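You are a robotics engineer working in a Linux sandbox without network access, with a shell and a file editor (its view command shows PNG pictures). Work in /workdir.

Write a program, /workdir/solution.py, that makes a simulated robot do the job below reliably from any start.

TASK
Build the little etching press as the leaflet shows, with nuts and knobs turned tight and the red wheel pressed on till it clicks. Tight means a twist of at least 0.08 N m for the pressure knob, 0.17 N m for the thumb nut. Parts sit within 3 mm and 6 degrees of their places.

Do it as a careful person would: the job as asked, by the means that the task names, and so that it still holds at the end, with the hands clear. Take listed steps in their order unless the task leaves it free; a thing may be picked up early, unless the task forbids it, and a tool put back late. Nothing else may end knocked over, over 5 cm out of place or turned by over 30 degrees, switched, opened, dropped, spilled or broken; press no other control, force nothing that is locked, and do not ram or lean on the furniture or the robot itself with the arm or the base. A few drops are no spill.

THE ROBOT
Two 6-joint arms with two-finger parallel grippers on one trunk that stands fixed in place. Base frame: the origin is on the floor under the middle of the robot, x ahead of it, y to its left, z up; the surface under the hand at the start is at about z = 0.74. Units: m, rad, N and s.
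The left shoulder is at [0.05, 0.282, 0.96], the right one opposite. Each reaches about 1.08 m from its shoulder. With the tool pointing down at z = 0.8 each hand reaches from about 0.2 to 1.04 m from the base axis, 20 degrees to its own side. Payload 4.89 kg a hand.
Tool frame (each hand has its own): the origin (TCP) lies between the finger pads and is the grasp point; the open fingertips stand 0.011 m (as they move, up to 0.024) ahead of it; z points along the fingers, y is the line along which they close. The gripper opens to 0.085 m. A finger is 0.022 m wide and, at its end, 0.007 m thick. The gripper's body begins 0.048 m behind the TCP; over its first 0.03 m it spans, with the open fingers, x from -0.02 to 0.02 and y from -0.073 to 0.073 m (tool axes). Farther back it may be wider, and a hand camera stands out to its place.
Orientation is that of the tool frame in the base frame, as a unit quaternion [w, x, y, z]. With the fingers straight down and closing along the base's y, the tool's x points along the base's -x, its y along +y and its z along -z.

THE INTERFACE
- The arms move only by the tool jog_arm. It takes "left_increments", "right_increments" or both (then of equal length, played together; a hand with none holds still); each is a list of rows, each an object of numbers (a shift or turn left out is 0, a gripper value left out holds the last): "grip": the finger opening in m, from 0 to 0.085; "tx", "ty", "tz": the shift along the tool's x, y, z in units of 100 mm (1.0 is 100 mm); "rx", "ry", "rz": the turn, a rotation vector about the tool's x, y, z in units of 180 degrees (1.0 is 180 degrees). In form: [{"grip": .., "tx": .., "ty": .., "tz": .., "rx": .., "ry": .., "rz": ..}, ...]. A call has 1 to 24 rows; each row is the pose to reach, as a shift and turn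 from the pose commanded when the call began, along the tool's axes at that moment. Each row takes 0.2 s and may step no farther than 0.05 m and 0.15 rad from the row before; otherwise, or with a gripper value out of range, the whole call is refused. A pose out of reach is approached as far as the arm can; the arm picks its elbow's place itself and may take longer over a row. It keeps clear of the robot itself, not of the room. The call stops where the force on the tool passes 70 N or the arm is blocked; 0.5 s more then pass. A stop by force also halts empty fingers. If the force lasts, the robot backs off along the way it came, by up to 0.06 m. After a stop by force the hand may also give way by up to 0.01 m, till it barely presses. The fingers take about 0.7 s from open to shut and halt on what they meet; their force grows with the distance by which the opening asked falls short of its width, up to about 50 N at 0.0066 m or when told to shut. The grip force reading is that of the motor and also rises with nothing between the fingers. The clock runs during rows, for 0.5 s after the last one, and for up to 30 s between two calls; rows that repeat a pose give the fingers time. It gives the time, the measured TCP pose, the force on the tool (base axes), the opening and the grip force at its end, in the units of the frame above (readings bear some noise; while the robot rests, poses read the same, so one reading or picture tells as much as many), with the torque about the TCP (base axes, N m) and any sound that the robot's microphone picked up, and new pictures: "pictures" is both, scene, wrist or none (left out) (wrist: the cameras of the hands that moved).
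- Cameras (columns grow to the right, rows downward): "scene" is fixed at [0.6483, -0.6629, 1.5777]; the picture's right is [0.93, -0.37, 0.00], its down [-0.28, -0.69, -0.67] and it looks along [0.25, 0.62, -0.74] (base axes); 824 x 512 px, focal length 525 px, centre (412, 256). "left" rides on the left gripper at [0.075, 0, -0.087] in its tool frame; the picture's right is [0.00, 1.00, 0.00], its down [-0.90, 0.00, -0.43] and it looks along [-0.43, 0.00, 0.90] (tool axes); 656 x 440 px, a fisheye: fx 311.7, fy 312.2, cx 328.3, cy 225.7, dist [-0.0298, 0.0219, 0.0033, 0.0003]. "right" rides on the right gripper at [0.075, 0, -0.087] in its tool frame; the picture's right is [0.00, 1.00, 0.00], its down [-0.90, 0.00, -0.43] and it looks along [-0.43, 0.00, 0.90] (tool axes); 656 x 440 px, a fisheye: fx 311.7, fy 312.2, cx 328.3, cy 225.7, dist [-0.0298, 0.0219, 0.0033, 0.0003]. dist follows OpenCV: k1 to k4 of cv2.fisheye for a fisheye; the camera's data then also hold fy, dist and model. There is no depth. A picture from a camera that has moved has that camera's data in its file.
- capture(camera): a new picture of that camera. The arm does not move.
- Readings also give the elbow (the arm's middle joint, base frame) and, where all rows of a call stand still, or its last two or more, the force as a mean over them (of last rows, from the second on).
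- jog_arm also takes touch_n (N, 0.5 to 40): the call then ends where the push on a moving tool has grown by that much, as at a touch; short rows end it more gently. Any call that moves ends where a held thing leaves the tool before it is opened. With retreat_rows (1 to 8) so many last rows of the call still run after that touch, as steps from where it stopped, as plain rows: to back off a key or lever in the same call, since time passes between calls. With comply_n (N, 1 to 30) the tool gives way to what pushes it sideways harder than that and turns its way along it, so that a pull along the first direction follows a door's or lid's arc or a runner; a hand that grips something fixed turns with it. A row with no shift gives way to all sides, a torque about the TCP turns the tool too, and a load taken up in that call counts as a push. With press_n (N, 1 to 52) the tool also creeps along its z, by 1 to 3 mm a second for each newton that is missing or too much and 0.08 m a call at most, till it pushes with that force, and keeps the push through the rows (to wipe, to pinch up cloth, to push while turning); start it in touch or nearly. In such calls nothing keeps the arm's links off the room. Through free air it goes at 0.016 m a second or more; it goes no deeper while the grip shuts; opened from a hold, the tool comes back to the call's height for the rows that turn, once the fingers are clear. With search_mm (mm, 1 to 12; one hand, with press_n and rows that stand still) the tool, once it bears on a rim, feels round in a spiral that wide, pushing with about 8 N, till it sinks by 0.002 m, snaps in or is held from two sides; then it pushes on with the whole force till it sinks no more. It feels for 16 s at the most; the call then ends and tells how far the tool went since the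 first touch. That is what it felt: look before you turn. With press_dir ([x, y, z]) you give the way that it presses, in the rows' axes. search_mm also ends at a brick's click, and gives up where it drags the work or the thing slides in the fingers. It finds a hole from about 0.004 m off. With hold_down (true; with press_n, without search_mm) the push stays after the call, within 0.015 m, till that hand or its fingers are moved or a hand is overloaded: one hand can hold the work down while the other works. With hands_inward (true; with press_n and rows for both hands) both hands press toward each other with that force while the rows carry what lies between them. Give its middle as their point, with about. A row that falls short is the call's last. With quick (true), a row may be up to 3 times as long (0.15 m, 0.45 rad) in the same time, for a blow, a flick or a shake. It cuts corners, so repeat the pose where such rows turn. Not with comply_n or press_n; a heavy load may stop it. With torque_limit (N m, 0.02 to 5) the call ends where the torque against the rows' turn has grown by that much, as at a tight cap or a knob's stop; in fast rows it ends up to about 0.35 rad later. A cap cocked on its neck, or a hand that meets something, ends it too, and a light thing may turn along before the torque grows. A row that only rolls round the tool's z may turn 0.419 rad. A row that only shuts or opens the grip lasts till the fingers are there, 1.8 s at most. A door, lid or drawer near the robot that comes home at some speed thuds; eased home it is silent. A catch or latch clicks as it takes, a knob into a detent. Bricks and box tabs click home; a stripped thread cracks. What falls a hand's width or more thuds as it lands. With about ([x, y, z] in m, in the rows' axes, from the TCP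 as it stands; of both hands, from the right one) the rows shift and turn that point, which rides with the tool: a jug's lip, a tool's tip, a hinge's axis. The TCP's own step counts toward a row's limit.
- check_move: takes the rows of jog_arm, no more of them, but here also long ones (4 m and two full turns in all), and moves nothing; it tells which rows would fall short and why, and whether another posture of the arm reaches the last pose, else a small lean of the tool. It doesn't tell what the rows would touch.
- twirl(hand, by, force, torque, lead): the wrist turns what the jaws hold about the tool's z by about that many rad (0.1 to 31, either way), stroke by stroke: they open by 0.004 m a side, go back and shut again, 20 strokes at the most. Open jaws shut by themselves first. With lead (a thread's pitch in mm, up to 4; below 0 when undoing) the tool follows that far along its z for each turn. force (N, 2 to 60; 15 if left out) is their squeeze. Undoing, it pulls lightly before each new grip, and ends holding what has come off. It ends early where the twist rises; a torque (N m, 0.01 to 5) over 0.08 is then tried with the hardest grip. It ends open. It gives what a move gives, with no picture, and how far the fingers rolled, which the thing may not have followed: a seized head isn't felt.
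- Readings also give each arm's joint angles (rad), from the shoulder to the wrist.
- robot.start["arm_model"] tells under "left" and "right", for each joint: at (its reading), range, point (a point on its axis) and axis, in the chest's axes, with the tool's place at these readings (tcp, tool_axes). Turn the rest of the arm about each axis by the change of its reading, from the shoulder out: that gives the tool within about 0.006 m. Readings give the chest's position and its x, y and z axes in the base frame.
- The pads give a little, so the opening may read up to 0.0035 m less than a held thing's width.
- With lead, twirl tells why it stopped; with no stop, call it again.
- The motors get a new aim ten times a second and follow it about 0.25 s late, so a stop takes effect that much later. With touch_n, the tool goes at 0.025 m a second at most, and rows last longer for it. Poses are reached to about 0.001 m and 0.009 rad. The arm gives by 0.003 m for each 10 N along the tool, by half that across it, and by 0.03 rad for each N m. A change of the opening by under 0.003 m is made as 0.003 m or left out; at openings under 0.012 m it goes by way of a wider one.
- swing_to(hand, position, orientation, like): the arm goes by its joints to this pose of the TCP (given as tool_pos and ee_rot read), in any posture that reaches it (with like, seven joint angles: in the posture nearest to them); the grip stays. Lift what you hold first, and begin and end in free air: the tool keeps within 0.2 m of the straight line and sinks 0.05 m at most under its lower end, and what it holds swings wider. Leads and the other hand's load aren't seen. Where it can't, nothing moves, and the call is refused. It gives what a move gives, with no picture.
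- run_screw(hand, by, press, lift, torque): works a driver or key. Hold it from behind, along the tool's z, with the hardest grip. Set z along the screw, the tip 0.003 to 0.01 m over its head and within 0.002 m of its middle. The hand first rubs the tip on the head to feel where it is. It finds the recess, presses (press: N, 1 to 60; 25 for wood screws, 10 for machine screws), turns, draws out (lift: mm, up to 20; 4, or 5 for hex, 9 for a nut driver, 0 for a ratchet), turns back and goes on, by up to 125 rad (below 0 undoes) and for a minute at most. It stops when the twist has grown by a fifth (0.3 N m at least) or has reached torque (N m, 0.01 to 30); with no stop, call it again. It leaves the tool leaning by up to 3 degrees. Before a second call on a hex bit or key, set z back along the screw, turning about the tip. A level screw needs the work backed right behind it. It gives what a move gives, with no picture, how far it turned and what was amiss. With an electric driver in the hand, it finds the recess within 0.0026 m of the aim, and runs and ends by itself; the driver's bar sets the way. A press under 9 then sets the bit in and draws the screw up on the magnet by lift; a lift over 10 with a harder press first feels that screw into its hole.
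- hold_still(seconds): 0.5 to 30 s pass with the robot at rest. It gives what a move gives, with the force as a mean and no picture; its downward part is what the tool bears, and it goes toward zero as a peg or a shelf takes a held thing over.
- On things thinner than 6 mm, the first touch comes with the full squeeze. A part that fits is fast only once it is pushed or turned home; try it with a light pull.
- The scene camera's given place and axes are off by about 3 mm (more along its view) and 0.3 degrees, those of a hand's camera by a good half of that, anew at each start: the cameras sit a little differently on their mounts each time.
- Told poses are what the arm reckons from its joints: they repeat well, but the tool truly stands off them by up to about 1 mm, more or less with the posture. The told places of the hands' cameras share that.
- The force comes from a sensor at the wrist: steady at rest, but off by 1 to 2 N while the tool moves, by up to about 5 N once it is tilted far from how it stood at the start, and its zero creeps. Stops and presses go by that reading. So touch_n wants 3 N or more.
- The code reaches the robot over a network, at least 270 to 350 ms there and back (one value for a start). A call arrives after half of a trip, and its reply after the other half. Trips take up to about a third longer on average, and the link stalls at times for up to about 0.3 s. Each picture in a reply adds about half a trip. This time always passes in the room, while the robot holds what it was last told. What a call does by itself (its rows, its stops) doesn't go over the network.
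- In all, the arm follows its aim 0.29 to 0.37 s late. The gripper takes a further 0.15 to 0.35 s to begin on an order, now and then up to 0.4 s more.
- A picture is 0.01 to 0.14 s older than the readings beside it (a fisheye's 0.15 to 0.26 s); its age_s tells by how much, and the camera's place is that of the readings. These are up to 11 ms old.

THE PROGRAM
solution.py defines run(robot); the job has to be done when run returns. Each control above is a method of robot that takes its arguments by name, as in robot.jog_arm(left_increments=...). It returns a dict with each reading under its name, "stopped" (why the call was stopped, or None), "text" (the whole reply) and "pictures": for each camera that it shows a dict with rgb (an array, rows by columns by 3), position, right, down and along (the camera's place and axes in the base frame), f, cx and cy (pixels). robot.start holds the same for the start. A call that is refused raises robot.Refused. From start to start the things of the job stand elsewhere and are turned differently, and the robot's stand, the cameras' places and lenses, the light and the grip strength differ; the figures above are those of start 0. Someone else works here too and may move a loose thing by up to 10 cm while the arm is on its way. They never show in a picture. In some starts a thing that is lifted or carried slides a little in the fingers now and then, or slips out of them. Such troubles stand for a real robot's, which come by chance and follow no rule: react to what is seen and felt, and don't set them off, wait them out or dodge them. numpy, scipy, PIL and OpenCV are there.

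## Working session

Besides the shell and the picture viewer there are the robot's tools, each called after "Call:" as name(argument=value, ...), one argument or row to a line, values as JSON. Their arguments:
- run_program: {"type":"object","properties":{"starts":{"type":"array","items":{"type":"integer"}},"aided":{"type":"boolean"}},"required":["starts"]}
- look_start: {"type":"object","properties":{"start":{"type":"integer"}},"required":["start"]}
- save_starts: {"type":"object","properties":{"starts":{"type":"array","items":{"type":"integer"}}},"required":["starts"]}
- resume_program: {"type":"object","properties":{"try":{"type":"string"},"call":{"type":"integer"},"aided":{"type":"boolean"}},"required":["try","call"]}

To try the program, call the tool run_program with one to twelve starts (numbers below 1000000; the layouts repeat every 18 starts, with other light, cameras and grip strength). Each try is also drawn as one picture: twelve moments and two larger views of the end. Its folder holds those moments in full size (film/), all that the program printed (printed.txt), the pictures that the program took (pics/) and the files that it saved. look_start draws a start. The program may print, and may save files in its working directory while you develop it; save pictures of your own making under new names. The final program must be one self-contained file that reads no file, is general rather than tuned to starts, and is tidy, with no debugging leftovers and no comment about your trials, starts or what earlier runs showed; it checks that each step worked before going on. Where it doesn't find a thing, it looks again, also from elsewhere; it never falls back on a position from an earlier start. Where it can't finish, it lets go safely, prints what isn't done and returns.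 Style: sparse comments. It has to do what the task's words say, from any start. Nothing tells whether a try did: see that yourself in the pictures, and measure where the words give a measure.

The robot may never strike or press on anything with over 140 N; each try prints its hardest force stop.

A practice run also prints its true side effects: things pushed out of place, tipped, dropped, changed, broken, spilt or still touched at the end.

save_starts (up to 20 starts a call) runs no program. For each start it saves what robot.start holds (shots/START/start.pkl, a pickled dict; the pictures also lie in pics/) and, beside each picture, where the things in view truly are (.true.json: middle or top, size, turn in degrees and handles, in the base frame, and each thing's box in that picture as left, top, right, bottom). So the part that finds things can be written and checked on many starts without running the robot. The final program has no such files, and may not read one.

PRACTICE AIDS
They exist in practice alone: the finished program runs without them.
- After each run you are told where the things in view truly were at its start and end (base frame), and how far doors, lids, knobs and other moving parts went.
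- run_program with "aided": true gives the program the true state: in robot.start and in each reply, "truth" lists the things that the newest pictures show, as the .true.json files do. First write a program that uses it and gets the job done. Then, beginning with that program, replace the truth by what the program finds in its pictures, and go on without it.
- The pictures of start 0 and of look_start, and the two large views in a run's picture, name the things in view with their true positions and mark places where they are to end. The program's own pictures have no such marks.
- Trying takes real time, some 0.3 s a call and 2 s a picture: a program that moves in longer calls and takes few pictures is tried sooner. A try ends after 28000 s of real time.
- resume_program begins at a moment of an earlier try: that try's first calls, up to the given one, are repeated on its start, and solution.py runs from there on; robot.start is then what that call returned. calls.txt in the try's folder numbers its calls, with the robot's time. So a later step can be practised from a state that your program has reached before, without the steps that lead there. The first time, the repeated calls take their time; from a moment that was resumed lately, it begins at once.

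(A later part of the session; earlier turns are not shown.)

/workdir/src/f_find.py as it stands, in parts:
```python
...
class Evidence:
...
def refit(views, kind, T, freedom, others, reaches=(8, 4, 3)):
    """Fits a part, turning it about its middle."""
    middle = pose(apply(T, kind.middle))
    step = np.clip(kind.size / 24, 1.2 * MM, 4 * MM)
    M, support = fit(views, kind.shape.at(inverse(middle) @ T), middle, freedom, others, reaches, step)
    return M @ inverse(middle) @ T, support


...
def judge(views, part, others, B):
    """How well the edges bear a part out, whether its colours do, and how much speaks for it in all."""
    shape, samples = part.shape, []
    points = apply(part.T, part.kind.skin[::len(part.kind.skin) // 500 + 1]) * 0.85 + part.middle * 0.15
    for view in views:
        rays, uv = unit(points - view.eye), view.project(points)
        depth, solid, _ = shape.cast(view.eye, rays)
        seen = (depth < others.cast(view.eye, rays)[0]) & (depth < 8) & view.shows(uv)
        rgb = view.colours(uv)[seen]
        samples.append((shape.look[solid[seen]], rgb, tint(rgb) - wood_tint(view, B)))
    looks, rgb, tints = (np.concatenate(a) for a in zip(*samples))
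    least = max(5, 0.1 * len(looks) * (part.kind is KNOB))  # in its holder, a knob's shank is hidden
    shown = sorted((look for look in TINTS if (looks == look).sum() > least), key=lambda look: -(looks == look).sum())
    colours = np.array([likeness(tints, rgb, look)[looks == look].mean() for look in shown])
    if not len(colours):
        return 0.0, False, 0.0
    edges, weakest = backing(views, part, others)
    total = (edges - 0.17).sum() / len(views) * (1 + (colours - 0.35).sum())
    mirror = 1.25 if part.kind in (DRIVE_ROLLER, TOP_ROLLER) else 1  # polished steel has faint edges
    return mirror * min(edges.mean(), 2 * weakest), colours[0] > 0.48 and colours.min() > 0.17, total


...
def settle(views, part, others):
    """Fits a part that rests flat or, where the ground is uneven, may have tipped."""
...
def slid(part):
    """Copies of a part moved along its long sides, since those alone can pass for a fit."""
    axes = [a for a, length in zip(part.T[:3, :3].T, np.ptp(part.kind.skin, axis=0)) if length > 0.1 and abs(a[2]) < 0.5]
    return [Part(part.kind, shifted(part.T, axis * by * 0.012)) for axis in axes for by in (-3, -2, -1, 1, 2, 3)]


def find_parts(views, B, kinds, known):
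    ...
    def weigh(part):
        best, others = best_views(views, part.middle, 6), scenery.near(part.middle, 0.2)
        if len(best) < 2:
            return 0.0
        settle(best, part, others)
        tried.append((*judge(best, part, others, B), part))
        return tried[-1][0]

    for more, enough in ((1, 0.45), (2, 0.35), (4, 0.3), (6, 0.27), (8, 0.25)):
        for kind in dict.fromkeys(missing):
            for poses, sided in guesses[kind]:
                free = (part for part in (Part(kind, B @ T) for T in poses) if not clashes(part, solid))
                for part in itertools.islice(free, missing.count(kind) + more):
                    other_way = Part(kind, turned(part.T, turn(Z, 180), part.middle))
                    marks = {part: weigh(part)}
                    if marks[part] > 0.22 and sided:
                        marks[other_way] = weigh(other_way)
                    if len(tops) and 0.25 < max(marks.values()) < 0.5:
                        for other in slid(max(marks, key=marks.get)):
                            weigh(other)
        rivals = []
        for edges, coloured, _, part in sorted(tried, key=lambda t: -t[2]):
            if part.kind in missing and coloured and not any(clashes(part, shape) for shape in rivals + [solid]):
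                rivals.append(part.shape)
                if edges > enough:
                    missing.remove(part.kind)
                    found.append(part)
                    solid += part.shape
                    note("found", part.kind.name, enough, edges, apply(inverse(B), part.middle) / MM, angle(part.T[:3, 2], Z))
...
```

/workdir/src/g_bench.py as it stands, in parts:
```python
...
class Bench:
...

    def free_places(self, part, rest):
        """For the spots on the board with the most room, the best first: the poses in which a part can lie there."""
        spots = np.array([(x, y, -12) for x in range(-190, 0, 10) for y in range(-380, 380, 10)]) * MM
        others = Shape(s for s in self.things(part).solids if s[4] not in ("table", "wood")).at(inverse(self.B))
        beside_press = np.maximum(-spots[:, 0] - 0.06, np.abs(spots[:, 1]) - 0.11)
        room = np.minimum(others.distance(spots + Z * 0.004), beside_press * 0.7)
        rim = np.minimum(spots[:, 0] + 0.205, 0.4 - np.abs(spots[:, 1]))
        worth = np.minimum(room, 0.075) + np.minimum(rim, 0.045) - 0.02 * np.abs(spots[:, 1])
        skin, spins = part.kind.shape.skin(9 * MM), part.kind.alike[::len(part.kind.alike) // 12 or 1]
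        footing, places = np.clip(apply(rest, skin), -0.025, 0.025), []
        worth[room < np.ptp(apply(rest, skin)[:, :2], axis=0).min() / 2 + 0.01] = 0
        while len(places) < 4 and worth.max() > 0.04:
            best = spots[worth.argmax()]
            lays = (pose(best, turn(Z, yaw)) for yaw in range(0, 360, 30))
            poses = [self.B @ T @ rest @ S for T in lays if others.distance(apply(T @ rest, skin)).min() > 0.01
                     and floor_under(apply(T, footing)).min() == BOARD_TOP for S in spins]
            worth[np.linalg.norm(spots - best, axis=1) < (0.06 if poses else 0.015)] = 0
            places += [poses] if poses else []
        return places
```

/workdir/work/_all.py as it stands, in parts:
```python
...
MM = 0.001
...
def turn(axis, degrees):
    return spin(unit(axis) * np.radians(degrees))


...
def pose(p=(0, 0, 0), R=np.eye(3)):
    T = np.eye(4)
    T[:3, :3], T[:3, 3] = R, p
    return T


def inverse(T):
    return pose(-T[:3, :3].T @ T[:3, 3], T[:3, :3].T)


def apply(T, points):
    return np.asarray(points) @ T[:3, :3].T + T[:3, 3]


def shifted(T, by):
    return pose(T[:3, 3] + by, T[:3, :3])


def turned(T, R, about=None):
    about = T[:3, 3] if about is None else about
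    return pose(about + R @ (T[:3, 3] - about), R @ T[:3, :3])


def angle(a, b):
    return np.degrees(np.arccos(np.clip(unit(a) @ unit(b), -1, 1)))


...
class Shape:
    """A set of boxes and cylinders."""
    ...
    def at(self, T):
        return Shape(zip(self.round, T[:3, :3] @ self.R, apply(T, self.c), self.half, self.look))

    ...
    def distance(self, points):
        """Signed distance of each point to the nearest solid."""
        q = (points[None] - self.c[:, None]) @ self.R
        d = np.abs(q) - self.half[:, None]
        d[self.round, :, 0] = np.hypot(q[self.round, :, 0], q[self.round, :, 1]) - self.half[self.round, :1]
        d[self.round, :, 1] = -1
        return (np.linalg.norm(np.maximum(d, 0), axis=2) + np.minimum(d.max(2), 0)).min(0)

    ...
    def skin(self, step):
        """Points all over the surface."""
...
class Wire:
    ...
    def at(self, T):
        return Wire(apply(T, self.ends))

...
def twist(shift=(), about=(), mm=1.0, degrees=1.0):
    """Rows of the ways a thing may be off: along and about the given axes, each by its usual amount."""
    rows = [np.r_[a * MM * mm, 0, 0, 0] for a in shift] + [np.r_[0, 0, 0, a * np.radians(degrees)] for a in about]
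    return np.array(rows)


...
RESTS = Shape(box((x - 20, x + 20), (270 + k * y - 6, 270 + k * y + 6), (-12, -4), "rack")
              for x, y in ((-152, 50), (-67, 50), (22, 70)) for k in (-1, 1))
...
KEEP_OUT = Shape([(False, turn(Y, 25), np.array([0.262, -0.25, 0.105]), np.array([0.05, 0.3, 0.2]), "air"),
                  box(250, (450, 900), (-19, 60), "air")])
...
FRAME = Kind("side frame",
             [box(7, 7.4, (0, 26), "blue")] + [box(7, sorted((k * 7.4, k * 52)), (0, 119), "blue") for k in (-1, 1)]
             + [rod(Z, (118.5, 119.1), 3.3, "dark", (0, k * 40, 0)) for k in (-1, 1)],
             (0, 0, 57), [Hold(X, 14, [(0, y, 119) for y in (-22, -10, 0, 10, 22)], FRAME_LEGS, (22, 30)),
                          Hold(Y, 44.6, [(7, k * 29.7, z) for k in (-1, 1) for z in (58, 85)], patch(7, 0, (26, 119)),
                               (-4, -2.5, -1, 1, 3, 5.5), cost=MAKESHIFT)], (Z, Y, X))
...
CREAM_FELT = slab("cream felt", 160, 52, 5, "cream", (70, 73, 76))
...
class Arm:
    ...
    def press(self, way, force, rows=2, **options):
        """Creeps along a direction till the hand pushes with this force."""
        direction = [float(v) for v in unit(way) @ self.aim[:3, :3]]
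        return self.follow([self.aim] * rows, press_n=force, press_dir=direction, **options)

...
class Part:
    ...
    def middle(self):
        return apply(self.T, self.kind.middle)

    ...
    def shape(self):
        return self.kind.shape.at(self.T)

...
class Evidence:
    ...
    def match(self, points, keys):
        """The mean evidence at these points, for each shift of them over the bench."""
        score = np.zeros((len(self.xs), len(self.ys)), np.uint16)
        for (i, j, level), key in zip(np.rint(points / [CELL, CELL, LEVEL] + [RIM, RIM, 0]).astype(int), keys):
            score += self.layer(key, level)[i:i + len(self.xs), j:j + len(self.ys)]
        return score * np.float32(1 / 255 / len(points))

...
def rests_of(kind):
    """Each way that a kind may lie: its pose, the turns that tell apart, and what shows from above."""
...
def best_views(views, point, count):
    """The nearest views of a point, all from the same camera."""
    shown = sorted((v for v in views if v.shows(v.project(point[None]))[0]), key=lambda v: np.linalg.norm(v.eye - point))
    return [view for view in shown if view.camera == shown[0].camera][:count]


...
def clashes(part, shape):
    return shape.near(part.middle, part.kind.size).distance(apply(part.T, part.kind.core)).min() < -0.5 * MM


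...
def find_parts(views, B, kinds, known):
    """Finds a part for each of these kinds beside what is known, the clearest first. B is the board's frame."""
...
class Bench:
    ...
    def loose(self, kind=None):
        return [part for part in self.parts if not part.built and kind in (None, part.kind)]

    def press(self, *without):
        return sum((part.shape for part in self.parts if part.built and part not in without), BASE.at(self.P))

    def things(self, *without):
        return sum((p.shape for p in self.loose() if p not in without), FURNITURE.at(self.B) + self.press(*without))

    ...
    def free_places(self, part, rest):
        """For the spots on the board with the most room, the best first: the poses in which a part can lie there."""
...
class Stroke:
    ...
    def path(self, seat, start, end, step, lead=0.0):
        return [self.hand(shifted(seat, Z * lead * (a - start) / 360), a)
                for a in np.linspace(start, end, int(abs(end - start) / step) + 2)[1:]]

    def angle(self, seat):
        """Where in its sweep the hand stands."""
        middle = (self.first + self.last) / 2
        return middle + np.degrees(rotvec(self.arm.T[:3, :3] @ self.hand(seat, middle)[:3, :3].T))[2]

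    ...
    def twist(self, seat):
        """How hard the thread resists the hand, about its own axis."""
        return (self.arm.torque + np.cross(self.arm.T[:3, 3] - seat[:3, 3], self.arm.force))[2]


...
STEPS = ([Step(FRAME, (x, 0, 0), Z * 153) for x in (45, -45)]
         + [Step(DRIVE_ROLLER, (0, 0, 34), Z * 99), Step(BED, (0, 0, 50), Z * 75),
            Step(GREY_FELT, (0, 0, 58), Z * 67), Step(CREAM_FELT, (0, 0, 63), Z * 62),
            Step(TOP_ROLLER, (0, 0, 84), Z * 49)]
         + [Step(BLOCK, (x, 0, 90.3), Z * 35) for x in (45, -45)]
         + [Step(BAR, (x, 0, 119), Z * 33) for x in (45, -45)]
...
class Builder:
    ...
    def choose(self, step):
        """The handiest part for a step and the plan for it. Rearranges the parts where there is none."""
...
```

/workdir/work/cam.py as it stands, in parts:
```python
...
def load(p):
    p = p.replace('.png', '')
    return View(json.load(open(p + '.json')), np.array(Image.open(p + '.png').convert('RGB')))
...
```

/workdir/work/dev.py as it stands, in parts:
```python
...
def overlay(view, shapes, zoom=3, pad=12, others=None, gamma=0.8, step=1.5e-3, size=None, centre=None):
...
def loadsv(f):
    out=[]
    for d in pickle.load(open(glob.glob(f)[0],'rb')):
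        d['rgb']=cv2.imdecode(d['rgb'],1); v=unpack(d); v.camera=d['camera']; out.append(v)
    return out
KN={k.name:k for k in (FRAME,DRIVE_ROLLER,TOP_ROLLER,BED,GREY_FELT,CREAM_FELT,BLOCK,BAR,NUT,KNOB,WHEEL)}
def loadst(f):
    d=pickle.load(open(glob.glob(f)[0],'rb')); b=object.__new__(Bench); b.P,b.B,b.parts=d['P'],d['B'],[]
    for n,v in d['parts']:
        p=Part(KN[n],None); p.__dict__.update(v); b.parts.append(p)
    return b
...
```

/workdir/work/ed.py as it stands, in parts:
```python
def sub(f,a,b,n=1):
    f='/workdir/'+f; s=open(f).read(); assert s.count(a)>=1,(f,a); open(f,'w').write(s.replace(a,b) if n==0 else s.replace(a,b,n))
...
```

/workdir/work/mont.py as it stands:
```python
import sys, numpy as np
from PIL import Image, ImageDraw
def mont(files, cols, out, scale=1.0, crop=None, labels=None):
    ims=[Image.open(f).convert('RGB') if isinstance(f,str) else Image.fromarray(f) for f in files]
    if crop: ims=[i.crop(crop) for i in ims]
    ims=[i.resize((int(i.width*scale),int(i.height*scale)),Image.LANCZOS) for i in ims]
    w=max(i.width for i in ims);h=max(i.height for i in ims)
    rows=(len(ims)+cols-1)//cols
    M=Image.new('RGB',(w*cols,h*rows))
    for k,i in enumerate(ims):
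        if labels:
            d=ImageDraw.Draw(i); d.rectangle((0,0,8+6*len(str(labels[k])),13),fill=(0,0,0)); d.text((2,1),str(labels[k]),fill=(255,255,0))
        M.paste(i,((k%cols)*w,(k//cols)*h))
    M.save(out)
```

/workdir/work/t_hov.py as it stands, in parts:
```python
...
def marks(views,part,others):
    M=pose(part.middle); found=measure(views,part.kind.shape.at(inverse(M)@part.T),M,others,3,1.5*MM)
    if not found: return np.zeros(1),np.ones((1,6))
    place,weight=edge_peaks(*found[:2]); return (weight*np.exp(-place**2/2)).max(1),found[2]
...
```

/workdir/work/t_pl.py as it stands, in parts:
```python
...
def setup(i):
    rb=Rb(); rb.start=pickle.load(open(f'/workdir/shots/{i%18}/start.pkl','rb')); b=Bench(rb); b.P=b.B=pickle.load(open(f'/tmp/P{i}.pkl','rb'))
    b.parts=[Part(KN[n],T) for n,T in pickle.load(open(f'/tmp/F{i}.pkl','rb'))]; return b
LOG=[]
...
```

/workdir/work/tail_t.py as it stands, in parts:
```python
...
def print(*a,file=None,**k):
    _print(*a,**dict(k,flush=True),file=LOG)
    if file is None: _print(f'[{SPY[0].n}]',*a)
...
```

```bash
cd /workdir/work; cut -c1-200 ../runs/042_start134/log.txt; cat t_all.py | head -30; ls ../runs | tail -32 | tr '\n' ' '
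```

```text
[61 200s] found side frame 0.45 0.66 [170.24 293.28  -3.33] 100.56
[61 200s] found thumb nut 0.35 0.37 [-213.54 -317.43   -8.79] 90.00
[61 200s] stock 17 17 ['side frame', 'thumb nut']
[61 200s] step 1
[61 200s] aside side frame 24.00 left [np.float64(19.444147317926213), np.float64(30.00000000016846)] [-170.   23.   -5.] 90.00
[63 240s] hover side frame 0.55 [ 0.11 -0.6   0.  ] 0.18
[66 247s] closed 44.40 44.60 [-0.12  0.04 -0.73] [-0.2  0.5  0.2]
[69 258s] held 0.71 0.71 [ 0.07 -0.07 -1.45] [0.05 0.25 0.11]
[71 264s] lowered the force on the tool changed by as much [-0.41  0.59  0.32] [-0.3 -0.6 -2.9] [-0.02  0.14  0.04]
[73 267s] aside side frame 24.48 left [np.float64(14.916785748745431), np.float64(74.99991051749957)] [-160.   60.  -12.] 0.00
[75 276s] hover side frame 0.63 [0.05 0.19 0.  ] 0.03
[78 282s] closed 44.40 44.60 [-0.08  0.36 -0.05] [-1.1  1.1  3.2]
[81 293s] held 0.72 0.72 [-0.09 -0.08 -0.16] [ 0.16 -0.03  0.11]
[83 300s] lowered the force on the tool changed by as much [-0.19  0.15  0.33] [ 0.5 -0.7  2.1] [ 0.3  -0.08 -0.14]
[104 357s] found thumb nut 0.35 0.36 [-213.63 -316.94   -9.09] 88.51
[104 357s] stock 17 17 ['thumb nut']
[104 357s] plan side frame 1.33 left [8, 8] [  0.   -21.23 113.54] [30, 21]
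[106 397s] hover side frame 0.71 [-0.17 -0.16  0.  ] 0.06
[109 405s] closed 14.00 14.00 [ 0.32 -0.02  0.77] [-0.6  0.   0.4]
[111 411s] held 0.59 0.58 [-0.1  -0.05 -0.56] [-0.06  0.14  0.02]
[111 411s] press 0.53 [ 1.65  0.29 -0.22] [ 0.03 -0.1   0.09] [0. 0. 0.]
[113 416s] lowered the force on the tool changed by as much [  0.25   0.1  130.62] [-0.1  0.  -2.3] [-0.03 -0.04 -0.01]
[114 417s] lowered the force on the tool changed by as much [  0.25   0.1  130.62] [-0.2 -0.1 -1.4] [-0.02 -0.06 -0.01]
[115 428s] searched [-0.35 -0.2  49.62] [ 0.   2.2 -3.8] None
[116 431s] lowered None [-0.05 -0.6   1.12] [-1.9  2.5  5.6] [-0.08 -0.01 -0.01]
[119 435s] press 0.53 [ 0.81 -0.14  0.03] [0.02 0.02 0.16] [0.82 0.19 0.  ]
[119 435s] inspect 0.47 [0.   0.   1.11] 0.00
The press is built.
cpu 110 time 441.3
"""t_all.py run... : full detection on a run's first survey, compared with what that run found"""
from dev import *
import _all
LOG=[]; _all.note=lambda *w,**k: LOG.append(w)
for run in sys.argv[1:]:
    d='/workdir/runs/'+run; views=loadsv(sorted(glob.glob(d+'/survey_*'))[0]); b=loadst(sorted(glob.glob(d+'/st_*'))[0]); LOG.clear(); t=time.time()
    F=find_parts(views,b.B,[s.kind for s in STEPS],BASE.at(b.B)); out=[]
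    for p,w in zip(F,LOG):
        q=min(b.loose(p.kind) or [p],key=lambda q:np.linalg.norm(q.middle-p.middle)); dd=np.linalg.norm(q.middle-p.middle)*1e3; a=np.degrees(min(gap(p.T@A,q.T)[1] for A in p.kind.alike))
        if dd>1.5 or a>9 or w[3]<0.3 or q is p: out.append(f'{p.kind.name[-6:]} e{w[3]:.2f} d{dd:.0f} a{a:.0f} s{q.side_up}>{p.side_up}'+(f' at{np.round(w[4])}' if dd>1.5 or a>9 else ''))
    print(run,len(F),f'{time.time()-t:.0f}s','; '.join(out),flush=True)
037_start111 037_start112 037_start113 037_start114 037_start115 037_start116 037_start117 037_start118 037_start119 038_start119 039_start119 040_start120 040_start121 040_start122 040_start123 040_start124 040_start125 040_start126 040_start127 040_start128 040_start129 041_start130 041_start131 041_start132 041_start133 041_start134 041_start135 041_start136 041_start137 041_start138 041_start139 042_start134 
```

View /workdir/runs/042_start134/film.png

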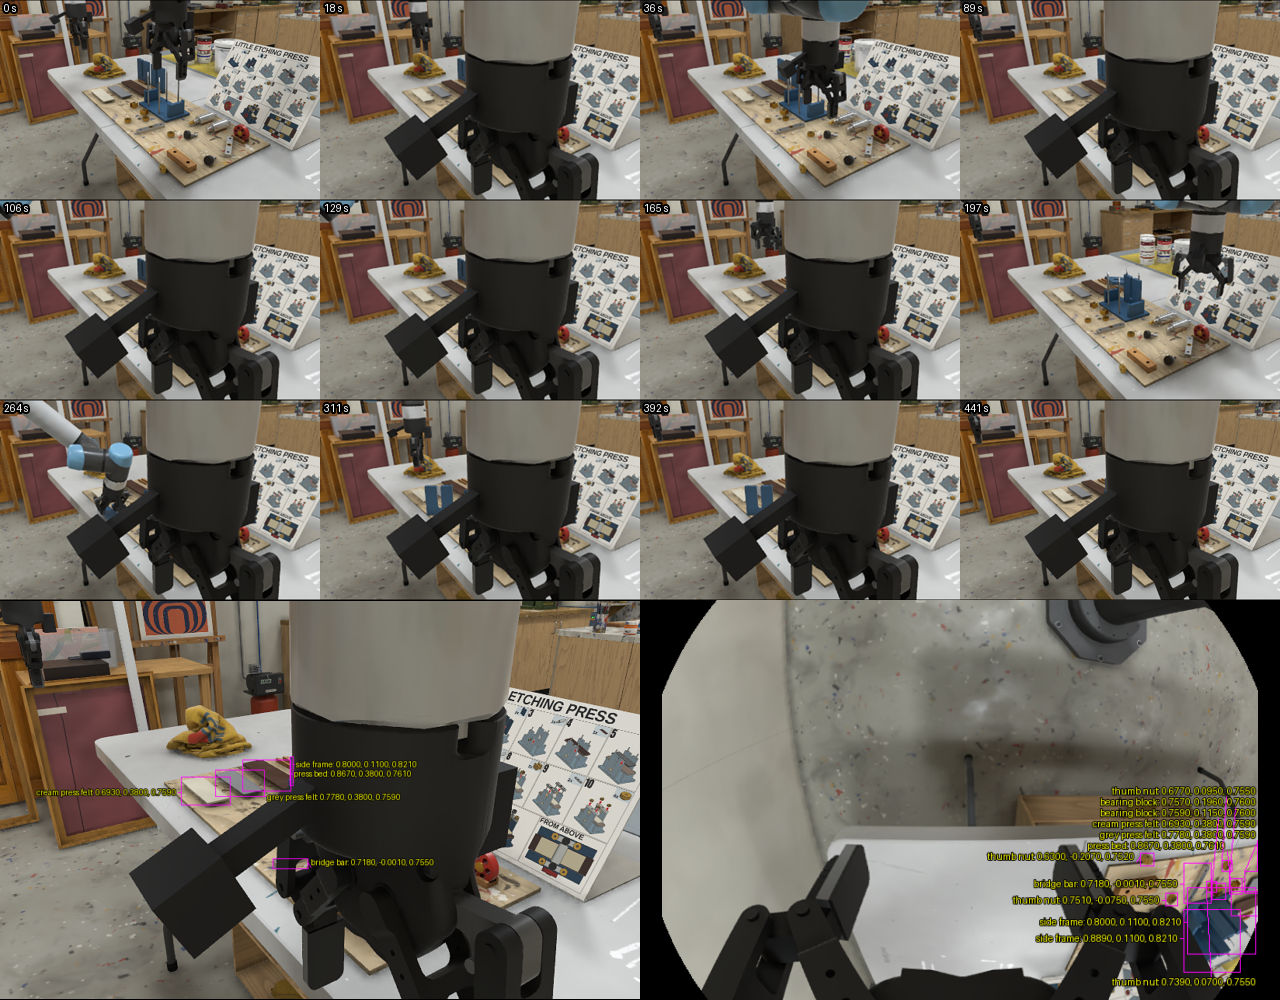

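```bash
cd /workdir/work; export OMP_NUM_THREADS=1 OPENBLAS_NUM_THREADS=1; ls cache | tr '\n' ' '; cat > t_fall.py <<'E'
from t_pl import *
T134=inverse(loadst('st134.pkl').B)@pickle.load(open('f134.pkl','rb'))
rng=np.random.default_rng(1)
for i in map(int,sys.argv[1:]):
    b=setup(i); B=Builder(b); fr=sorted(b.loose(FRAME),key=lambda p:p.middle[1])
    fr[0].T=b.P@STEPS[0].home; fr[0].built=True; B.todo=STEPS[1:]; part=fr[1]
    m=apply(T134,FRAME.middle); yaw=rng.uniform(-15,25); dy=rng.uniform(-0.1,0.04)
    part.T=b.B@shifted(turned(T134,turn(Z,yaw),m),[0.004,dy,0.002])
    t0=time.time(); LOG.clear(); n=len(b.free_places(part,rests_of(FRAME)[2][0]))
    try: p,plan=B.choose(B.todo[0]); res='ok'
    except Trouble as e: res='FAIL'
    print(res,i,'flat places',n,round(yaw),round(dy*1e3),f'{time.time()-t0:.0f}s',*[f'| {w[1][-5:]} {w[2]:.0f} {w[3][0]} {np.round(w[4])}' if w[0] in('aside','plan') else w for w in LOG if w[0]!='route'],flush=True)
E
(timeout 560 python3 t_fall.py 21 22 23 25 26 27 28 11 30 31 32 34 35 0 1 2 5 > /tmp/fall.txt 2>&1 &) ; timeout 560 python3 t_pl.py 21 22 23 25 26 27 28 11 30 31 32 34 35 0 1 2 5 > /tmp/pl.txt 2>&1; cat /tmp/fall.txt; cut -c1-150 /tmp/pl.txt
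```

```text
F0.pkl F1.pkl F10.pkl F11.pkl F13.pkl F2.pkl F21.pkl F22.pkl F23.pkl F25.pkl F26.pkl F27.pkl F28.pkl F3.pkl F30.pkl F31.pkl F32.pkl F34.pkl F35.pkl F4.pkl F5.pkl F6.pkl F7.pkl F8.pkl F9.pkl P0.pkl P1.pkl P10.pkl P11.pkl P13.pkl P2.pkl P21.pkl P22.pkl P23.pkl P25.pkl P26.pkl P27.pkl P28.pkl P3.pkl P30.pkl P31.pkl P32.pkl P34.pkl P35.pkl P4.pkl P5.pkl P6.pkl P7.pkl P8.pkl P9.pkl FAIL 21 flat places 0 5 33 2s
ok 22 flat places 1 -9 33 11s | frame 23 l [19. 30.] | frame 24 l [15. 75.] | frame 1 l [0 0]
ok 23 flat places 1 -3 -41 8s | frame 24 l [19. 30.] | frame 24 l [15. 75.] | frame 1 r [0 0]
ok 25 flat places 1 18 -43 5s | frame 23 l [19. 30.] | frame 24 l [15. 75.] | frame 1 l [0 0]
ok 26 flat places 2 7 -96 7s | frame 23 l [19. 30.] | frame 24 l [15. 75.] | frame 1 l [0 0]
ok 27 flat places 1 15 -25 5s | frame 23 l [19. 30.] | frame 24 l [15. 75.] | frame 1 l [0 0]
ok 28 flat places 2 -2 10 11s | frame 23 l [19. 30.] | frame 25 l [38. 52.] | frame 1 r [8 8]
ok 11 flat places 2 -3 -37 11s | frame 24 l [19. 30.] | frame 24 r [15. 75.] | frame 1 r [0 0]
FAIL 30 flat places 0 -10 -44 1s
ok 31 flat places 1 -7 -63 5s | frame 23 l [19. 30.] | frame 24 l [15. 75.] | frame 1 l [0 0]
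ok 32 flat places 1 15 -61 6s | frame 23 l [19. 30.] | frame 24 l [15. 75.] | frame 1 l [0 0]
FAIL 34 flat places 0 4 37 2s
FAIL 35 flat places 0 23 1 1s
ok 0 flat places 1 7 -61 6s | frame 23 l [19. 30.] | frame 24 l [15. 75.] | frame 1 l [0 0]
ok 1 flat places 2 -9 36 10s | frame 23 l [19. 30.] | frame 24 l [15. 75.] | frame 1 r [0 0]
ok 2 flat places 1 6 -84 6s | frame 23 l [19. 30.] | frame 24 l [15. 75.] | frame 1 l [0 0]
ok 5 flat places 1 10 9 7s | frame 23 l [19. 30.] | frame 24 l [15. 75.] | frame 1 r [0 0]
21 0.11 56s 
    aside drive roller 1.2 right [15. 15.] [-150.  130.    4.] 0.0 (10s) 
    aside bearing block 5.0 left [45. 45.] [-160.   80.  -12.] 0.0 (4s)
22 0.06 36s
23 -0.04 50s
25 0.06 57s 
    aside thumb nut 5.4 left [30. 60.] [-160.   -0.  -12.] 0.0 (4s)
26 0.11 82s 
    aside drive roller 1.2 right [15. 15.] [-160.   60.    4.] 0.0 (13s) 
    plan drive roller 1.0 left [0 0] [ 0.  0. 19.] [48 39] (13s) 
    aside bearing block 3.6 right [15. 15.] [-160.   70.  -12.] 0.0 (12s) 
    aside thumb nut 5.4 left [30. 60.] [-160.    0.  -12.] 0.0 (5s)
27 0.11 54s 
    aside drive roller 1.2 right [15. 15.] [-160.  100.    4.] 0.0 (13s) 
    plan drive roller 1.0 left [0 0] [ 0.  0. 19.] [48 39] (13s) 
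    aside bearing block 5.0 left [45. 45.] [-160.   30.  -12.] 0.0 (6s)
28 0.01 35s
11 -0.04 53s 
    aside bearing block 5.1 right [45. 45.] [-160.   20.  -12.] 0.1 (4s)
30 -0.04 42s
31 0.11 54s 
    aside drive roller 1.2 right [15. 15.] [-160.  110.    4.] 0.0 (10s)
```

```bash
cd /workdir/work; export OMP_NUM_THREADS=1 OPENBLAS_NUM_THREADS=1; cat > t_room.py <<'E'
from t_pl import *
rest=rests_of(FRAME)[2][0]; skin=FRAME.shape.skin(9*MM)
for i in (21,30,34,35,3,4,6,7,8,9,10,13):
    b=setup(i); part=b.loose(FRAME)[0]
    others=Shape(s for s in b.things(part).solids if s[4] not in ("table","wood")).at(inverse(b.B))
    best=[]
    for x in range(-190,0,10):
        for y in range(-380,380,10):
            p=np.array([x,y,-12])*MM
            if others.distance(p[None]+Z*.004)[0]<0.045: continue
            near=others.near(p,0.1)
            best.append(max((near.distance(apply(pose(p,turn(Z,a))@rest,skin)).min()*1e3,x,y,a) for a in range(0,180,30)))
    best.sort(reverse=True); print(i,len(b.free_places(part,rest)),[np.round(q) for q in best[:2]],[np.round(q) for q in best if q[1]>=-180][:1],flush=True)
E
timeout 500 python3 t_room.py
```

```text
21 0 [array([   6., -180.,  130.,    0.]), array([   6., -120.,  130.,    0.])] [array([   6., -180.,  130.,    0.])]
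30 0 [array([   4.,  -30., -290.,  120.]), array([   2.,  -20., -290.,  120.])] [array([   4.,  -30., -290.,  120.])]
34 0 [array([  20., -190.,  -10.,   60.]), array([  16., -190.,  -20.,   60.])] [array([  13., -180.,  -10.,   60.])]
35 0 [array([   9., -190.,  120.,   60.]), array([   8., -130., -210.,    0.])] [array([   8., -130., -210.,    0.])]
3 0 [array([   6., -180.,  130.,    0.]), array([   6., -120.,  130.,    0.])] [array([   6., -180.,  130.,    0.])]
4 1 [array([  39., -170.,   50.,    0.]), array([  39., -160.,   50.,    0.])] [array([  39., -170.,   50.,    0.])]
6 1 [array([  28., -150., -140.,    0.]), array([  28., -160., -140.,    0.])] [array([  28., -150., -140.,    0.])]
7 2 [array([  27., -190.,  100.,   90.]), array([  23., -190.,  110.,   90.])] [array([  22., -170., -170.,  150.])]
8 2 [array([  33., -190.,  100.,   90.]), array([  31., -190.,   90.,   90.])] [array([  26., -180.,  100.,   90.])]
9 1 [array([  29., -190.,  100.,  150.]), array([  26., -180.,   90.,   60.])] [array([  26., -180.,   90.,   60.])]
10 2 [array([  31.,  -50., -380.,   60.]), array([  30.,  -40., -380.,   60.])] [array([  31.,  -50., -380.,   60.])]
13 1 [array([  21., -190.,  110.,    0.]), array([  20., -180.,  110.,    0.])] [array([  20., -180.,  110.,    0.])]
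```

```bash
cd /workdir/work; export OMP_NUM_THREADS=1 OPENBLAS_NUM_THREADS=1; python3 - <<'E'
from ed import *
f='src/g_bench.py'
sub(f,'def free_places(self, part, rest):','def free_places(self, part, rest, spare=0.01):')
sub(f,'-0.025, 0.025), []','-0.02, 0.02), []')
sub(f,'.min() / 2 + 0.01] = 0','.min() / 2 + spare] = 0')
sub(f,'skin)).min() > 0.01\n','skin)).min() > spare\n')
sub(f,'(0.06 if poses else 0.015)','(0.06 if poses else 0.005)')
sub(f,'        return places\n','        return places if places or spare < 0.01 else self.free_places(part, rest, 0.004)\n')
E
tail -22 ../src/g_bench.py
(timeout 560 python3 t_fall.py 21 30 34 35 22 23 25 4 6 7 > /tmp/fall.txt 2>&1 &) ; timeout 560 python3 t_pl.py 32 34 35 0 1 2 5 21 26 > /tmp/pl.txt 2>&1; cat /tmp/fall.txt; cut -c1-150 /tmp/pl.txt
```

```text
                part.T = P @ inverse(self.P) @ part.T
        self.P = P

    def free_places(self, part, rest, spare=0.01):
        """For the spots on the board with the most room, the best first: the poses in which a part can lie there."""
        spots = np.array([(x, y, -12) for x in range(-190, 0, 10) for y in range(-380, 380, 10)]) * MM
        others = Shape(s for s in self.things(part).solids if s[4] not in ("table", "wood")).at(inverse(self.B))
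        beside_press = np.maximum(-spots[:, 0] - 0.06, np.abs(spots[:, 1]) - 0.11)
        room = np.minimum(others.distance(spots + Z * 0.004), beside_press * 0.7)
        rim = np.minimum(spots[:, 0] + 0.205, 0.4 - np.abs(spots[:, 1]))
        worth = np.minimum(room, 0.075) + np.minimum(rim, 0.045) - 0.02 * np.abs(spots[:, 1])
        skin, spins = part.kind.shape.skin(9 * MM), part.kind.alike[::len(part.kind.alike) // 12 or 1]
        footing, places = np.clip(apply(rest, skin), -0.02, 0.02), []
        worth[room < np.ptp(apply(rest, skin)[:, :2], axis=0).min() / 2 + spare] = 0
        while len(places) < 4 and worth.max() > 0.04:
            best = spots[worth.argmax()]
            lays = (pose(best, turn(Z, yaw)) for yaw in range(0, 360, 30))
            poses = [self.B @ T @ rest @ S for T in lays if others.distance(apply(T @ rest, skin)).min() > spare
                     and floor_under(apply(T, footing)).min() == BOARD_TOP for S in spins]
            worth[np.linalg.norm(spots - best, axis=1) < (0.06 if poses else 0.005)] = 0
            places += [poses] if poses else []
        return places if places or spare < 0.01 else self.free_places(part, rest, 0.004)
ok 21 flat places 1 5 33 6s | frame 25 l [19. 30.] | frame 25 l [15. 75.] | frame 1 l [0 0]
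FAIL 30 flat places 1 -9 33 1s
ok 34 flat places 2 -3 -41 13s | frame 24 l [19. 30.] | frame 25 l [15. 75.] | frame 1 r [0 0]
ok 35 flat places 1 18 -43 12s | frame 23 l [19. 30.] | frame 25 r [30. 60.] | frame 1 r [8 8]
ok 22 flat places 1 7 -96 9s | frame 23 l [19. 30.] | frame 24 l [15. 75.] | frame 1 l [0 0]
ok 23 flat places 2 15 -25 10s | frame 23 l [19. 30.] | frame 24 l [15. 75.] | frame 1 r [0 0]
ok 25 flat places 1 -2 10 6s | frame 23 l [19. 30.] | frame 24 l [15. 75.] | frame 1 l [0 0]
ok 4 flat places 1 -3 -37 12s | frame 23 l [19. 30.] | frame 24 l [15. 75.] | frame 1 l [0 0]
ok 6 flat places 1 -10 -44 12s | frame 23 l [19. 30.] | frame 24 r [15. 75.] | frame 1 l [0 0]
ok 7 flat places 2 -7 -63 10s | frame 23 l [19. 30.] | frame 24 r [15. 75.] | frame 1 l [0 0]
32 0.11 64s 
    aside drive roller 1.2 right [15. 15.] [-160.   90.    4.] 0.0 (10s)
34 -0.04 37s
35 0.01 48s
0 0.06 38s
1 -0.04 38s
2 0.06 49s
5 -0.04 53s
21 0.11 52s 
    aside drive roller 1.2 right [15. 15.] [-150.  130.    4.] 0.0 (12s) 
    plan drive roller 1.0 left [0 0] [ 0.  0. 19.] [48 39] (12s) 
    aside bearing block 5.0 left [45. 45.] [-160.   80.  -12.] 0.0 (4s)
26 0.11 71s 
    aside drive roller 1.2 right [15. 15.] [-160.   60.    4.] 0.0 (11s) 
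    aside bearing block 3.6 right [15. 15.] [-160.   70.  -12.] 0.0 (10s) 
    aside thumb nut 5.4 left [30. 60.] [-160.    0.  -12.] 0.0 (4s)
```

```bash
cd /workdir/work; export OMP_NUM_THREADS=1 OPENBLAS_NUM_THREADS=1; cat > t_long.py <<'E'
from dev import *
import _all,re
LOG=[]; _all.note=lambda *w,**k: LOG.append(w)
cases=[]
for d in sorted(glob.glob('/workdir/runs/03[5-9]_*')+glob.glob('/workdir/runs/040_*')):
    if not os.path.exists(d+'/log.txt'): continue
    by={}
    for l in open(d+'/log.txt'):
        m=re.match(r'\[(\d+) \d+s\] found (\w+ \w+) \S+ (\S+) \[(.*?)\]',l)
        if m: by.setdefault(int(m[1]),[]).append((m[2],float(m[3]),np.array(m[4].split(),float)))
    for n,f in by.items():
        if len(f)<6 and any(KN[k].size>0.1 for k,_,_ in f) and glob.glob(f'{d}/st_{n:03d}_step*') and glob.glob(f'{d}/survey_{n:03d}*'): cases.append((d,n,f))
print(len(cases))
for d,n,f in cases[int(sys.argv[1])::2]:
    b=loadst(f'{d}/st_{n:03d}_step*'); views=loadsv(f'{d}/survey_{n:03d}*'); old=[]
    for k,e,at in f:
        p=min(b.loose(KN[k]),key=lambda p:np.linalg.norm(apply(inverse(b.B),p.middle)*1e3-at)); b.parts.remove(p); old.append((p,e))
    LOG.clear(); t=time.time(); F=find_parts(views,b.B,[p.kind for p,_ in old],sum((p.shape for p in b.loose()),b.press()))
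    print(d[-12:],n,f'{time.time()-t:.0f}s',[(p.kind.name,e,min([round(np.linalg.norm(q.middle-p.middle)*1e3,1) for q in F if q.kind is p.kind] or [None])) for p,e in old],[round(w[3],2) for w in LOG],flush=True)
E
(timeout 560 python3 t_long.py 0 > /tmp/l0.txt 2>&1 &); timeout 560 python3 t_long.py 1 > /tmp/l1.txt 2>&1; sleep 20; cat /tmp/l0.txt /tmp/l1.txt | sed 's/np.float64//g'
```

```text
15
036_start100 59 34s [('side frame', 0.6, (0.0))] [(0.6)]
037_start110 111 35s [('bearing block', 0.38, (0.0)), ('cream felt', 0.34, None)] [(0.37)]
037_start115 46 47s [('side frame', 0.58, (0.0)), ('pressure knob', 0.39, (0.0)), ('thumb nut', 0.37, (0.0))] [(0.58), (0.39), (0.36)]
038_start119 222 41s [('bearing block', 0.56, (0.0)), ('side frame', 0.26, (67.8))] [(0.56), (0.55)]
038_start119 267 33s [('side frame', 0.25, (298.7))] [(0.52)]
040_start121 96 27s [('press bed', 0.68, (0.0))] [(0.68)]
040_start123 173 40s [('bridge bar', 0.67, (0.1))] [(0.66)]
15
036_start107 265 29s [('bridge bar', 0.67, (0.0))] [(0.67)]
037_start110 260 37s [('bridge bar', 0.59, (0.0))] [(0.58)]
038_start119 100 48s [('bearing block', 0.54, (0.0)), ('side frame', 0.27, (68.5))] [(0.53), (0.53)]
038_start119 244 30s [('side frame', 0.27, (204.9))] [(0.55)]
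038_start119 348 43s [('bearing block', 0.55, (0.0)), ('side frame', 0.25, (66.9))] [(0.57), (0.54)]
040_start121 122 25s [('press bed', 0.67, (0.0))] [(0.67)]
040_start126 85 44s [('press bed', 0.65, (0.0)), ('pressure knob', 0.38, (0.0))] [(0.65), (0.38)]
```

```bash
cd /workdir/work; export OMP_NUM_THREADS=1 OPENBLAS_NUM_THREADS=1; grep -n -A12 -B14 "\[111 " ../runs/037_start110/log.txt | cut -c1-170 | head -60; cat > t_110.py <<'E'
from dev import *
import _all
d='/workdir/runs/037_start110'; n=111
b=loadst(f'{d}/st_{n:03d}_step*'); views=loadsv(f'{d}/survey_{n:03d}*'); old=b.loose(CREAM_FELT)[0]; b.parts.remove(old)
J=_all.judge; rec=[]
def judge2(v,p,o,B):
    r=J(v,p,o,B); rec.append((r,p)); return r
_all.judge=judge2
F=find_parts(views,b.B,[CREAM_FELT],sum((p.shape for p in b.loose()),b.press()))
print('old',apply(inverse(b.B),old.middle)*1e3,angle(old.T[:3,2],Z),J(best_views(views,old.middle,6),old,b.things(),b.B))
rec.sort(key=lambda r:-r[0][2])
for r,p in rec[:10]: print(np.round(r,2),apply(inverse(b.B),p.middle)*1e3,round(angle(p.T[:3,2],Z),1),clashes(p,sum((p.shape for p in b.loose()),b.press())+(RESTS+KEEP_OUT).at(b.B)))
mont([overlay(v,[old.shape,rec[0][1].shape],pad=25,size=(420,420),others=b.things()) for v in best_views(views,old.middle,3)],3,'/tmp/m.png')
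E
python3 t_110.py
```

```text
59-[72 243s] plan grey felt 3.31 left [8, 8] [ 0.   72.59 23.42] [68, 66]
60-[73 248s] hover grey felt 0.50 [-0.22 -0.32  0.  ] 0.08
61-[76 254s] closed 51.90 52.00 [0.63 0.36 0.09] [ 0.3 -0.4  1.1]
62-[79 268s] held 0.63 0.63 [-0.56  0.04  0.31] [-0.01  0.23 -0.25]
63-[79 268s] press 0.43 [ 0.31 -1.42 -1.41] [ 0.05 -0.03 -0.12] [ 0.68 -0.58  0.  ]
64-[81 274s] lowered None [ 0.02  0.14 -0.03] [-0.5  0.3  7.7] [0.03 0.24 0.01]
65-[84 278s] press 0.49 [ 0.   -1.   -1.81] [ 0.13 -0.04 -0.01] [ 0.83 -1.11  0.  ]
66-[84 278s] inspect 0.69 [0.28 0.49 0.  ] 0.05
67-[84 278s] step 5
68-[84 278s] plan cream felt 3.31 left [8, 8] [  0.   -72.59  23.42] [68, 66]
69-[86 287s] hover cream felt 0.74 [-0.1 -0.8  0. ] 0.00
70-[89 293s] closed 51.90 52.00 [ 0.21 -0.54 -0.56] [0.2 0.3 0.7]
71-cream felt: the left arm was stopped in row 10 (left hand): the held thing left the tool; the commanded pose is now the measured one
72-[91 298s] trouble
73:[111 356s] found bearing block 0.35 0.38 [-172.14   29.41   -0.48] 0.00
74:[111 356s] found cream felt 0.30 0.34 [-28.39 169.28  33.86] 24.08
75:[111 356s] stock 13 13 ['cream felt', 'bearing block']
76:[111 356s] step 5
77:[111 356s] plan cream felt 4.29 left [17, 8] [  0.   -72.76  24.6 ] [68, 66]
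78-[113 396s] hover cream felt 0.35 [ 0.87 -0.24  0.  ] 2.06
79-[116 402s] closed 42.50 52.00 [-0.37  0.33  0.07] [-0.1  0.2  1.2]
80-cream felt: the fingers did not take it as they should
81-[118 405s] trouble
82-[138 462s] stock 13 13 []
83-[138 462s] step 5
84-[138 462s] plan cream felt 4.14 left [17, 8] [ 0.   72.59 23.42] [68, 66]
85-[140 481s] hover cream felt 0.40 [1.32 0.25 0.  ] 1.65
86-[143 486s] closed 42.50 52.00 [-0.25  0.26  0.29] [-0.9  1.   1.4]
87-cream felt: the fingers did not take it as they should
88-[145 490s] trouble
89-[165 547s] stock 13 13 []
old [-28.39 169.28  33.86] 24.080241088792047 (np.float64(0.33681878398074155), np.True_, np.float64(85.19478241273356))
[  0.11   1.   120.58] [-26.18 181.74  18.61] 24.8 False
[ 0.34  1.   85.01] [-28.41 169.22  33.8 ] 23.8 False
[ 0.28  1.   57.16] [-28.35 154.91  38.1 ] 23.8 False
[ 0.13  1.   42.27] [-28.79 147.1   42.39] 23.8 False
[ 0.05  1.   41.  ] [-27.4  184.15  25.08] 23.8 False
[ 0.1   1.   34.41] [-23.72 220.86  -2.47] 0.0 False
[ 0.1   1.   34.31] [-23.88 220.46  -1.78] 0.0 False
[ 0.12  1.   33.49] [-29.1  137.65  46.7 ] 23.8 False
[ 0.02  1.   26.33] [-27.29 197.44  20.79] 23.8 False
[ 0.21  0.   11.68] [-77.28 288.15  -1.83] 0.0 False
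```

View /tmp/m.png

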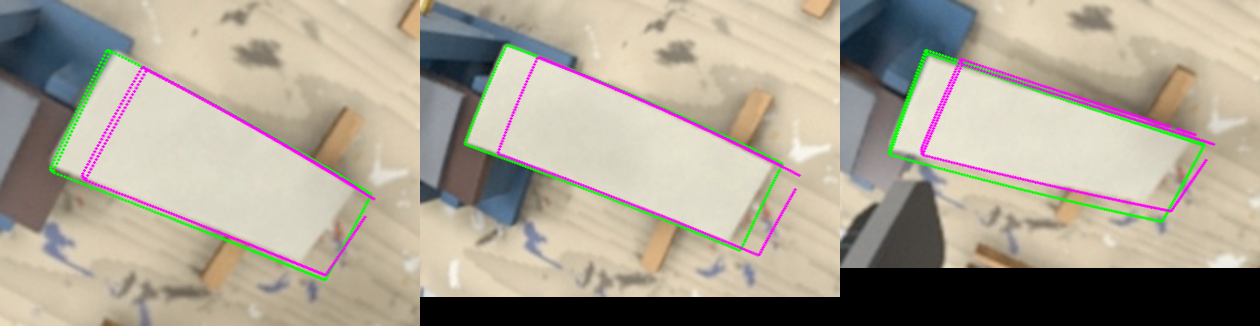

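```bash
cd /workdir/work; export OMP_NUM_THREADS=1 OPENBLAS_NUM_THREADS=1; python3 - <<'E'
from ed import *
f='src/f_find.py'
sub(f,'''            return 0.0
        settle(best, part, others)
        tried.append((*judge(best, part, others, B), part))
        return tried[-1][0]
''','''            return 0.0, False, 0.0, part
        settle(best, part, others)
        return (*judge(best, part, others, B), part)
''')
sub(f,'''                    marks = {part: weigh(part)}
                    if marks[part] > 0.22 and sided:
                        marks[other_way] = weigh(other_way)
                    if len(tops) and 0.25 < max(marks.values()) < 0.5:
                        for other in slid(max(marks, key=marks.get)):
                            weigh(other)
''','''                    marks = [weigh(part)]
                    if marks[0][0] > 0.22 and sided:
                        marks.append(weigh(other_way))
                    edges, _, _, clearest = max(marks, key=lambda mark: mark[0])
                    if len(tops) and 0.25 < edges < 0.5:
                        marks += [mark for mark in map(weigh, slid(clearest)) if mark[0] > edges + 0.05]
                    tried += marks
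''')
E
cat > t_110b.py <<'E'
from dev import *
d='/workdir/runs/037_start110'; n=111
b=loadst(f'{d}/st_{n:03d}_step*'); views=loadsv(f'{d}/survey_{n:03d}*'); old=b.loose(CREAM_FELT)[0]; b.parts.remove(old)
vs=best_views(views,old.middle,6); others=b.things().near(old.middle,0.2)
def rep(t,T):
    p=Part(CREAM_FELT,T); print(t,np.round(judge(vs,p,others,b.B),2),apply(inverse(b.B),p.middle)*1e3,T[2,:3]); return p
rep('old',old.T); res=[]
for mm,deg,re in ((1.5,1.07,(6,4,3)),(3,3,(8,6,4,3)),(3,5,(12,8,6,3)),(5,5,(12,8,6,3))):
    T=old.T
    for k in range(2):
        T,s=refit(vs,CREAM_FELT,T,twist((X,Y,Z),(X,Y,Z),mm,deg),others,re); res.append((s,rep(f'{mm} {deg} {s:.2f}',T)))
for roll in (-15,-8,8,15):
    T=turned(old.T,turn(old.T[:3,1],roll),old.middle); T,s=refit(vs,CREAM_FELT,T,twist((X,Y,Z),(X,Y,Z),3,3),others,(8,6,4,3)); res.append((s,rep(f'roll {roll} {s:.2f}',T)))
p=max(res,key=lambda r:r[0])[1]
mont([overlay(v,[p.shape],pad=25,size=(420,420),others=b.things()) for v in vs[:3]],3,'/tmp/m.png')
E
python3 t_110b.py; sed -n 89,125p ../runs/037_start110/log.txt | cut -c1-150
```

```text
old [ 0.34  1.   85.19] [-28.39 169.28  33.86] [-0.19  0.36  0.91]
1.5 1.07 0.36 [ 0.36  1.   97.54] [-27.89 168.63  32.39] [-0.18  0.39  0.91]
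1.5 1.07 0.39 [  0.39   1.   119.33] [-27.95 168.25  31.44] [-0.14  0.4   0.91]
3 3 0.58 [  0.58   1.   251.19] [-27.1  166.1   26.89] [-0.04  0.47  0.88]
3 3 0.58 [  0.58   1.   251.47] [-27.09 166.1   26.88] [-0.03  0.47  0.88]
3 5 0.37 [  0.37   1.   107.28] [-28.31 166.98  36.15] [-0.32  0.45  0.83]
3 5 0.34 [ 0.34  1.   90.32] [-28.83 167.48  36.71] [-0.39  0.45  0.8 ]
5 5 0.58 [  0.58   1.   251.3 ] [-27.09 166.09  26.87] [-0.03  0.47  0.88]
5 5 0.59 [  0.58   1.   251.04] [-27.09 166.1   26.87] [-0.03  0.47  0.88]
roll -15 0.58 [  0.58   1.   251.51] [-27.13 166.11  26.97] [-0.03  0.47  0.88]
roll -8 0.58 [  0.58   1.   251.39] [-27.12 166.1   26.94] [-0.03  0.47  0.88]
roll 8 0.36 [  0.36   1.   105.51] [-28.58 167.47  36.51] [-0.37  0.45  0.82]
roll 15 0.34 [ 0.34  1.   85.3 ] [-29.72 168.62  38.81] [-0.47  0.45  0.76]
[165 547s] stock 13 13 []
[165 547s] step 5
[165 547s] plan cream felt 4.20 left [12, 15] [ 0.   77.81 22.96] [68, 66]
[167 567s] hover cream felt 0.71 [-0.9   0.22  0.  ] 0.07
[170 573s] closed 51.90 52.00 [-0.67  0.03  0.23] [-0.8  0.4  1.1]
[173 588s] held 0.72 0.72 [-0.77 -0.11 -0.1 ] [0.   0.08 0.56]
[173 588s] press 0.41 [-0.28 -0.72 -1.24] [0.01 0.01 0.03] [ 0.85 -1.45  0.  ]
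[175 594s] lowered None [ 0.08 -0.08 -0.12] [-0.4 -0.9  7.7] [0.   0.09 0.07]
[178 598s] squared 51.90 [-0.6  0.8  0.6]
[181 602s] press 0.51 [-0.22 -0.54 -1.07] [ 0.17  0.01 -0.08] [ 0.73 -1.73  0.  ]
[181 602s] inspect 0.73 [-0.    0.52  0.  ] 0.18
[181 602s] step 6
[181 602s] plan top roller 1.17 right [15, 15] [ 4.81  0.   17.94] [48, 39]
[184 617s] hover top roller 0.36 [ 0.49 -0.32  0.  ] 0.19
[187 623s] closed 32.00 32.00 [ 0.8   0.21 -0.09] [ 1.   1.5 -0.2]
[189 631s] held 0.51 0.51 [-0.48 -0.06  0.35] [-0.06  0.59 -0.22]
[189 631s] press 0.47 [ 0.14  2.22 -0.31] [0.   0.04 0.13] [ 0.63 -1.87  0.  ]
[191 637s] lowered None [ 0.88 -0.25 -0.19] [-0.5  1.4  4.8] [-0.21  0.23 -0.06]
[194 641s] press 0.45 [0.11 1.27 0.28] [-0.05  0.11  0.16] [ 0.65 -0.98  0.  ]
[194 641s] inspect 0.44 [ 0.    0.   -0.23] 0.00
[194 641s] step 7
[194 641s] plan bearing block 1.78 left [22, 22] [ 0.    9.48 36.46] [37, 28]
[197 656s] hover bearing block 0.61 [-1.09 -0.12  0.  ] 0.39
[200 662s] closed 21.10 21.00 [-0.19  0.37 -0.08] [-0.5  0.2  0.8]
[202 669s] held 0.44 0.44 [-0.78 -0.08  0.32] [-0.03 -0.55  0.03]
[202 669s] press 0.47 [-0.32 -1.54 -1.52] [-0.06 -0.13 -0.04] [ 0.64 -0.5   0.  ]
[204 674s] lowered None [ 0.84 -0.28 -0.64] [ 0.7 -0.1  6.2] [-0.04 -0.03  0.05]
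[207 679s] press 0.49 [-0.29 -1.09 -1.59] [-0.06 -0.13 -0.02] [ 0.65 -1.17  0.  ]
[207 679s] inspect 0.46 [ 0.    0.   -0.52] 0.00
[207 679s] step 8
[207 679s] plan bearing block 1.10 right [8, 8] [ 0.    3.24 36.07] [37, 28]
[210 692s] hover bearing block 0.61 [ 0.33 -0.38  0.  ] 0.14
[213 698s] closed 21.10 21.00 [ 0.21 -0.33 -0.34] [ 0.2  0.8 -0.1]
[215 705s] held 0.57 0.57 [-0.33  0.05  0.17] [ 0.03 -0.15 -0.05]
[215 705s] press 0.50 [ 0.16  2.27 -0.81] [-0.04  0.15  0.04] [ 0.62 -1.64  0.  ]
[217 710s] lowered None [ 0.47 -0.12  0.08] [-0.7  0.3  7.6] [-0.11  0.09  0.04]
[220 714s] press 0.51 [-0.02  1.41 -1.03] [-0.1   0.14 -0.03] [ 0.53 -0.77  0.  ]
```

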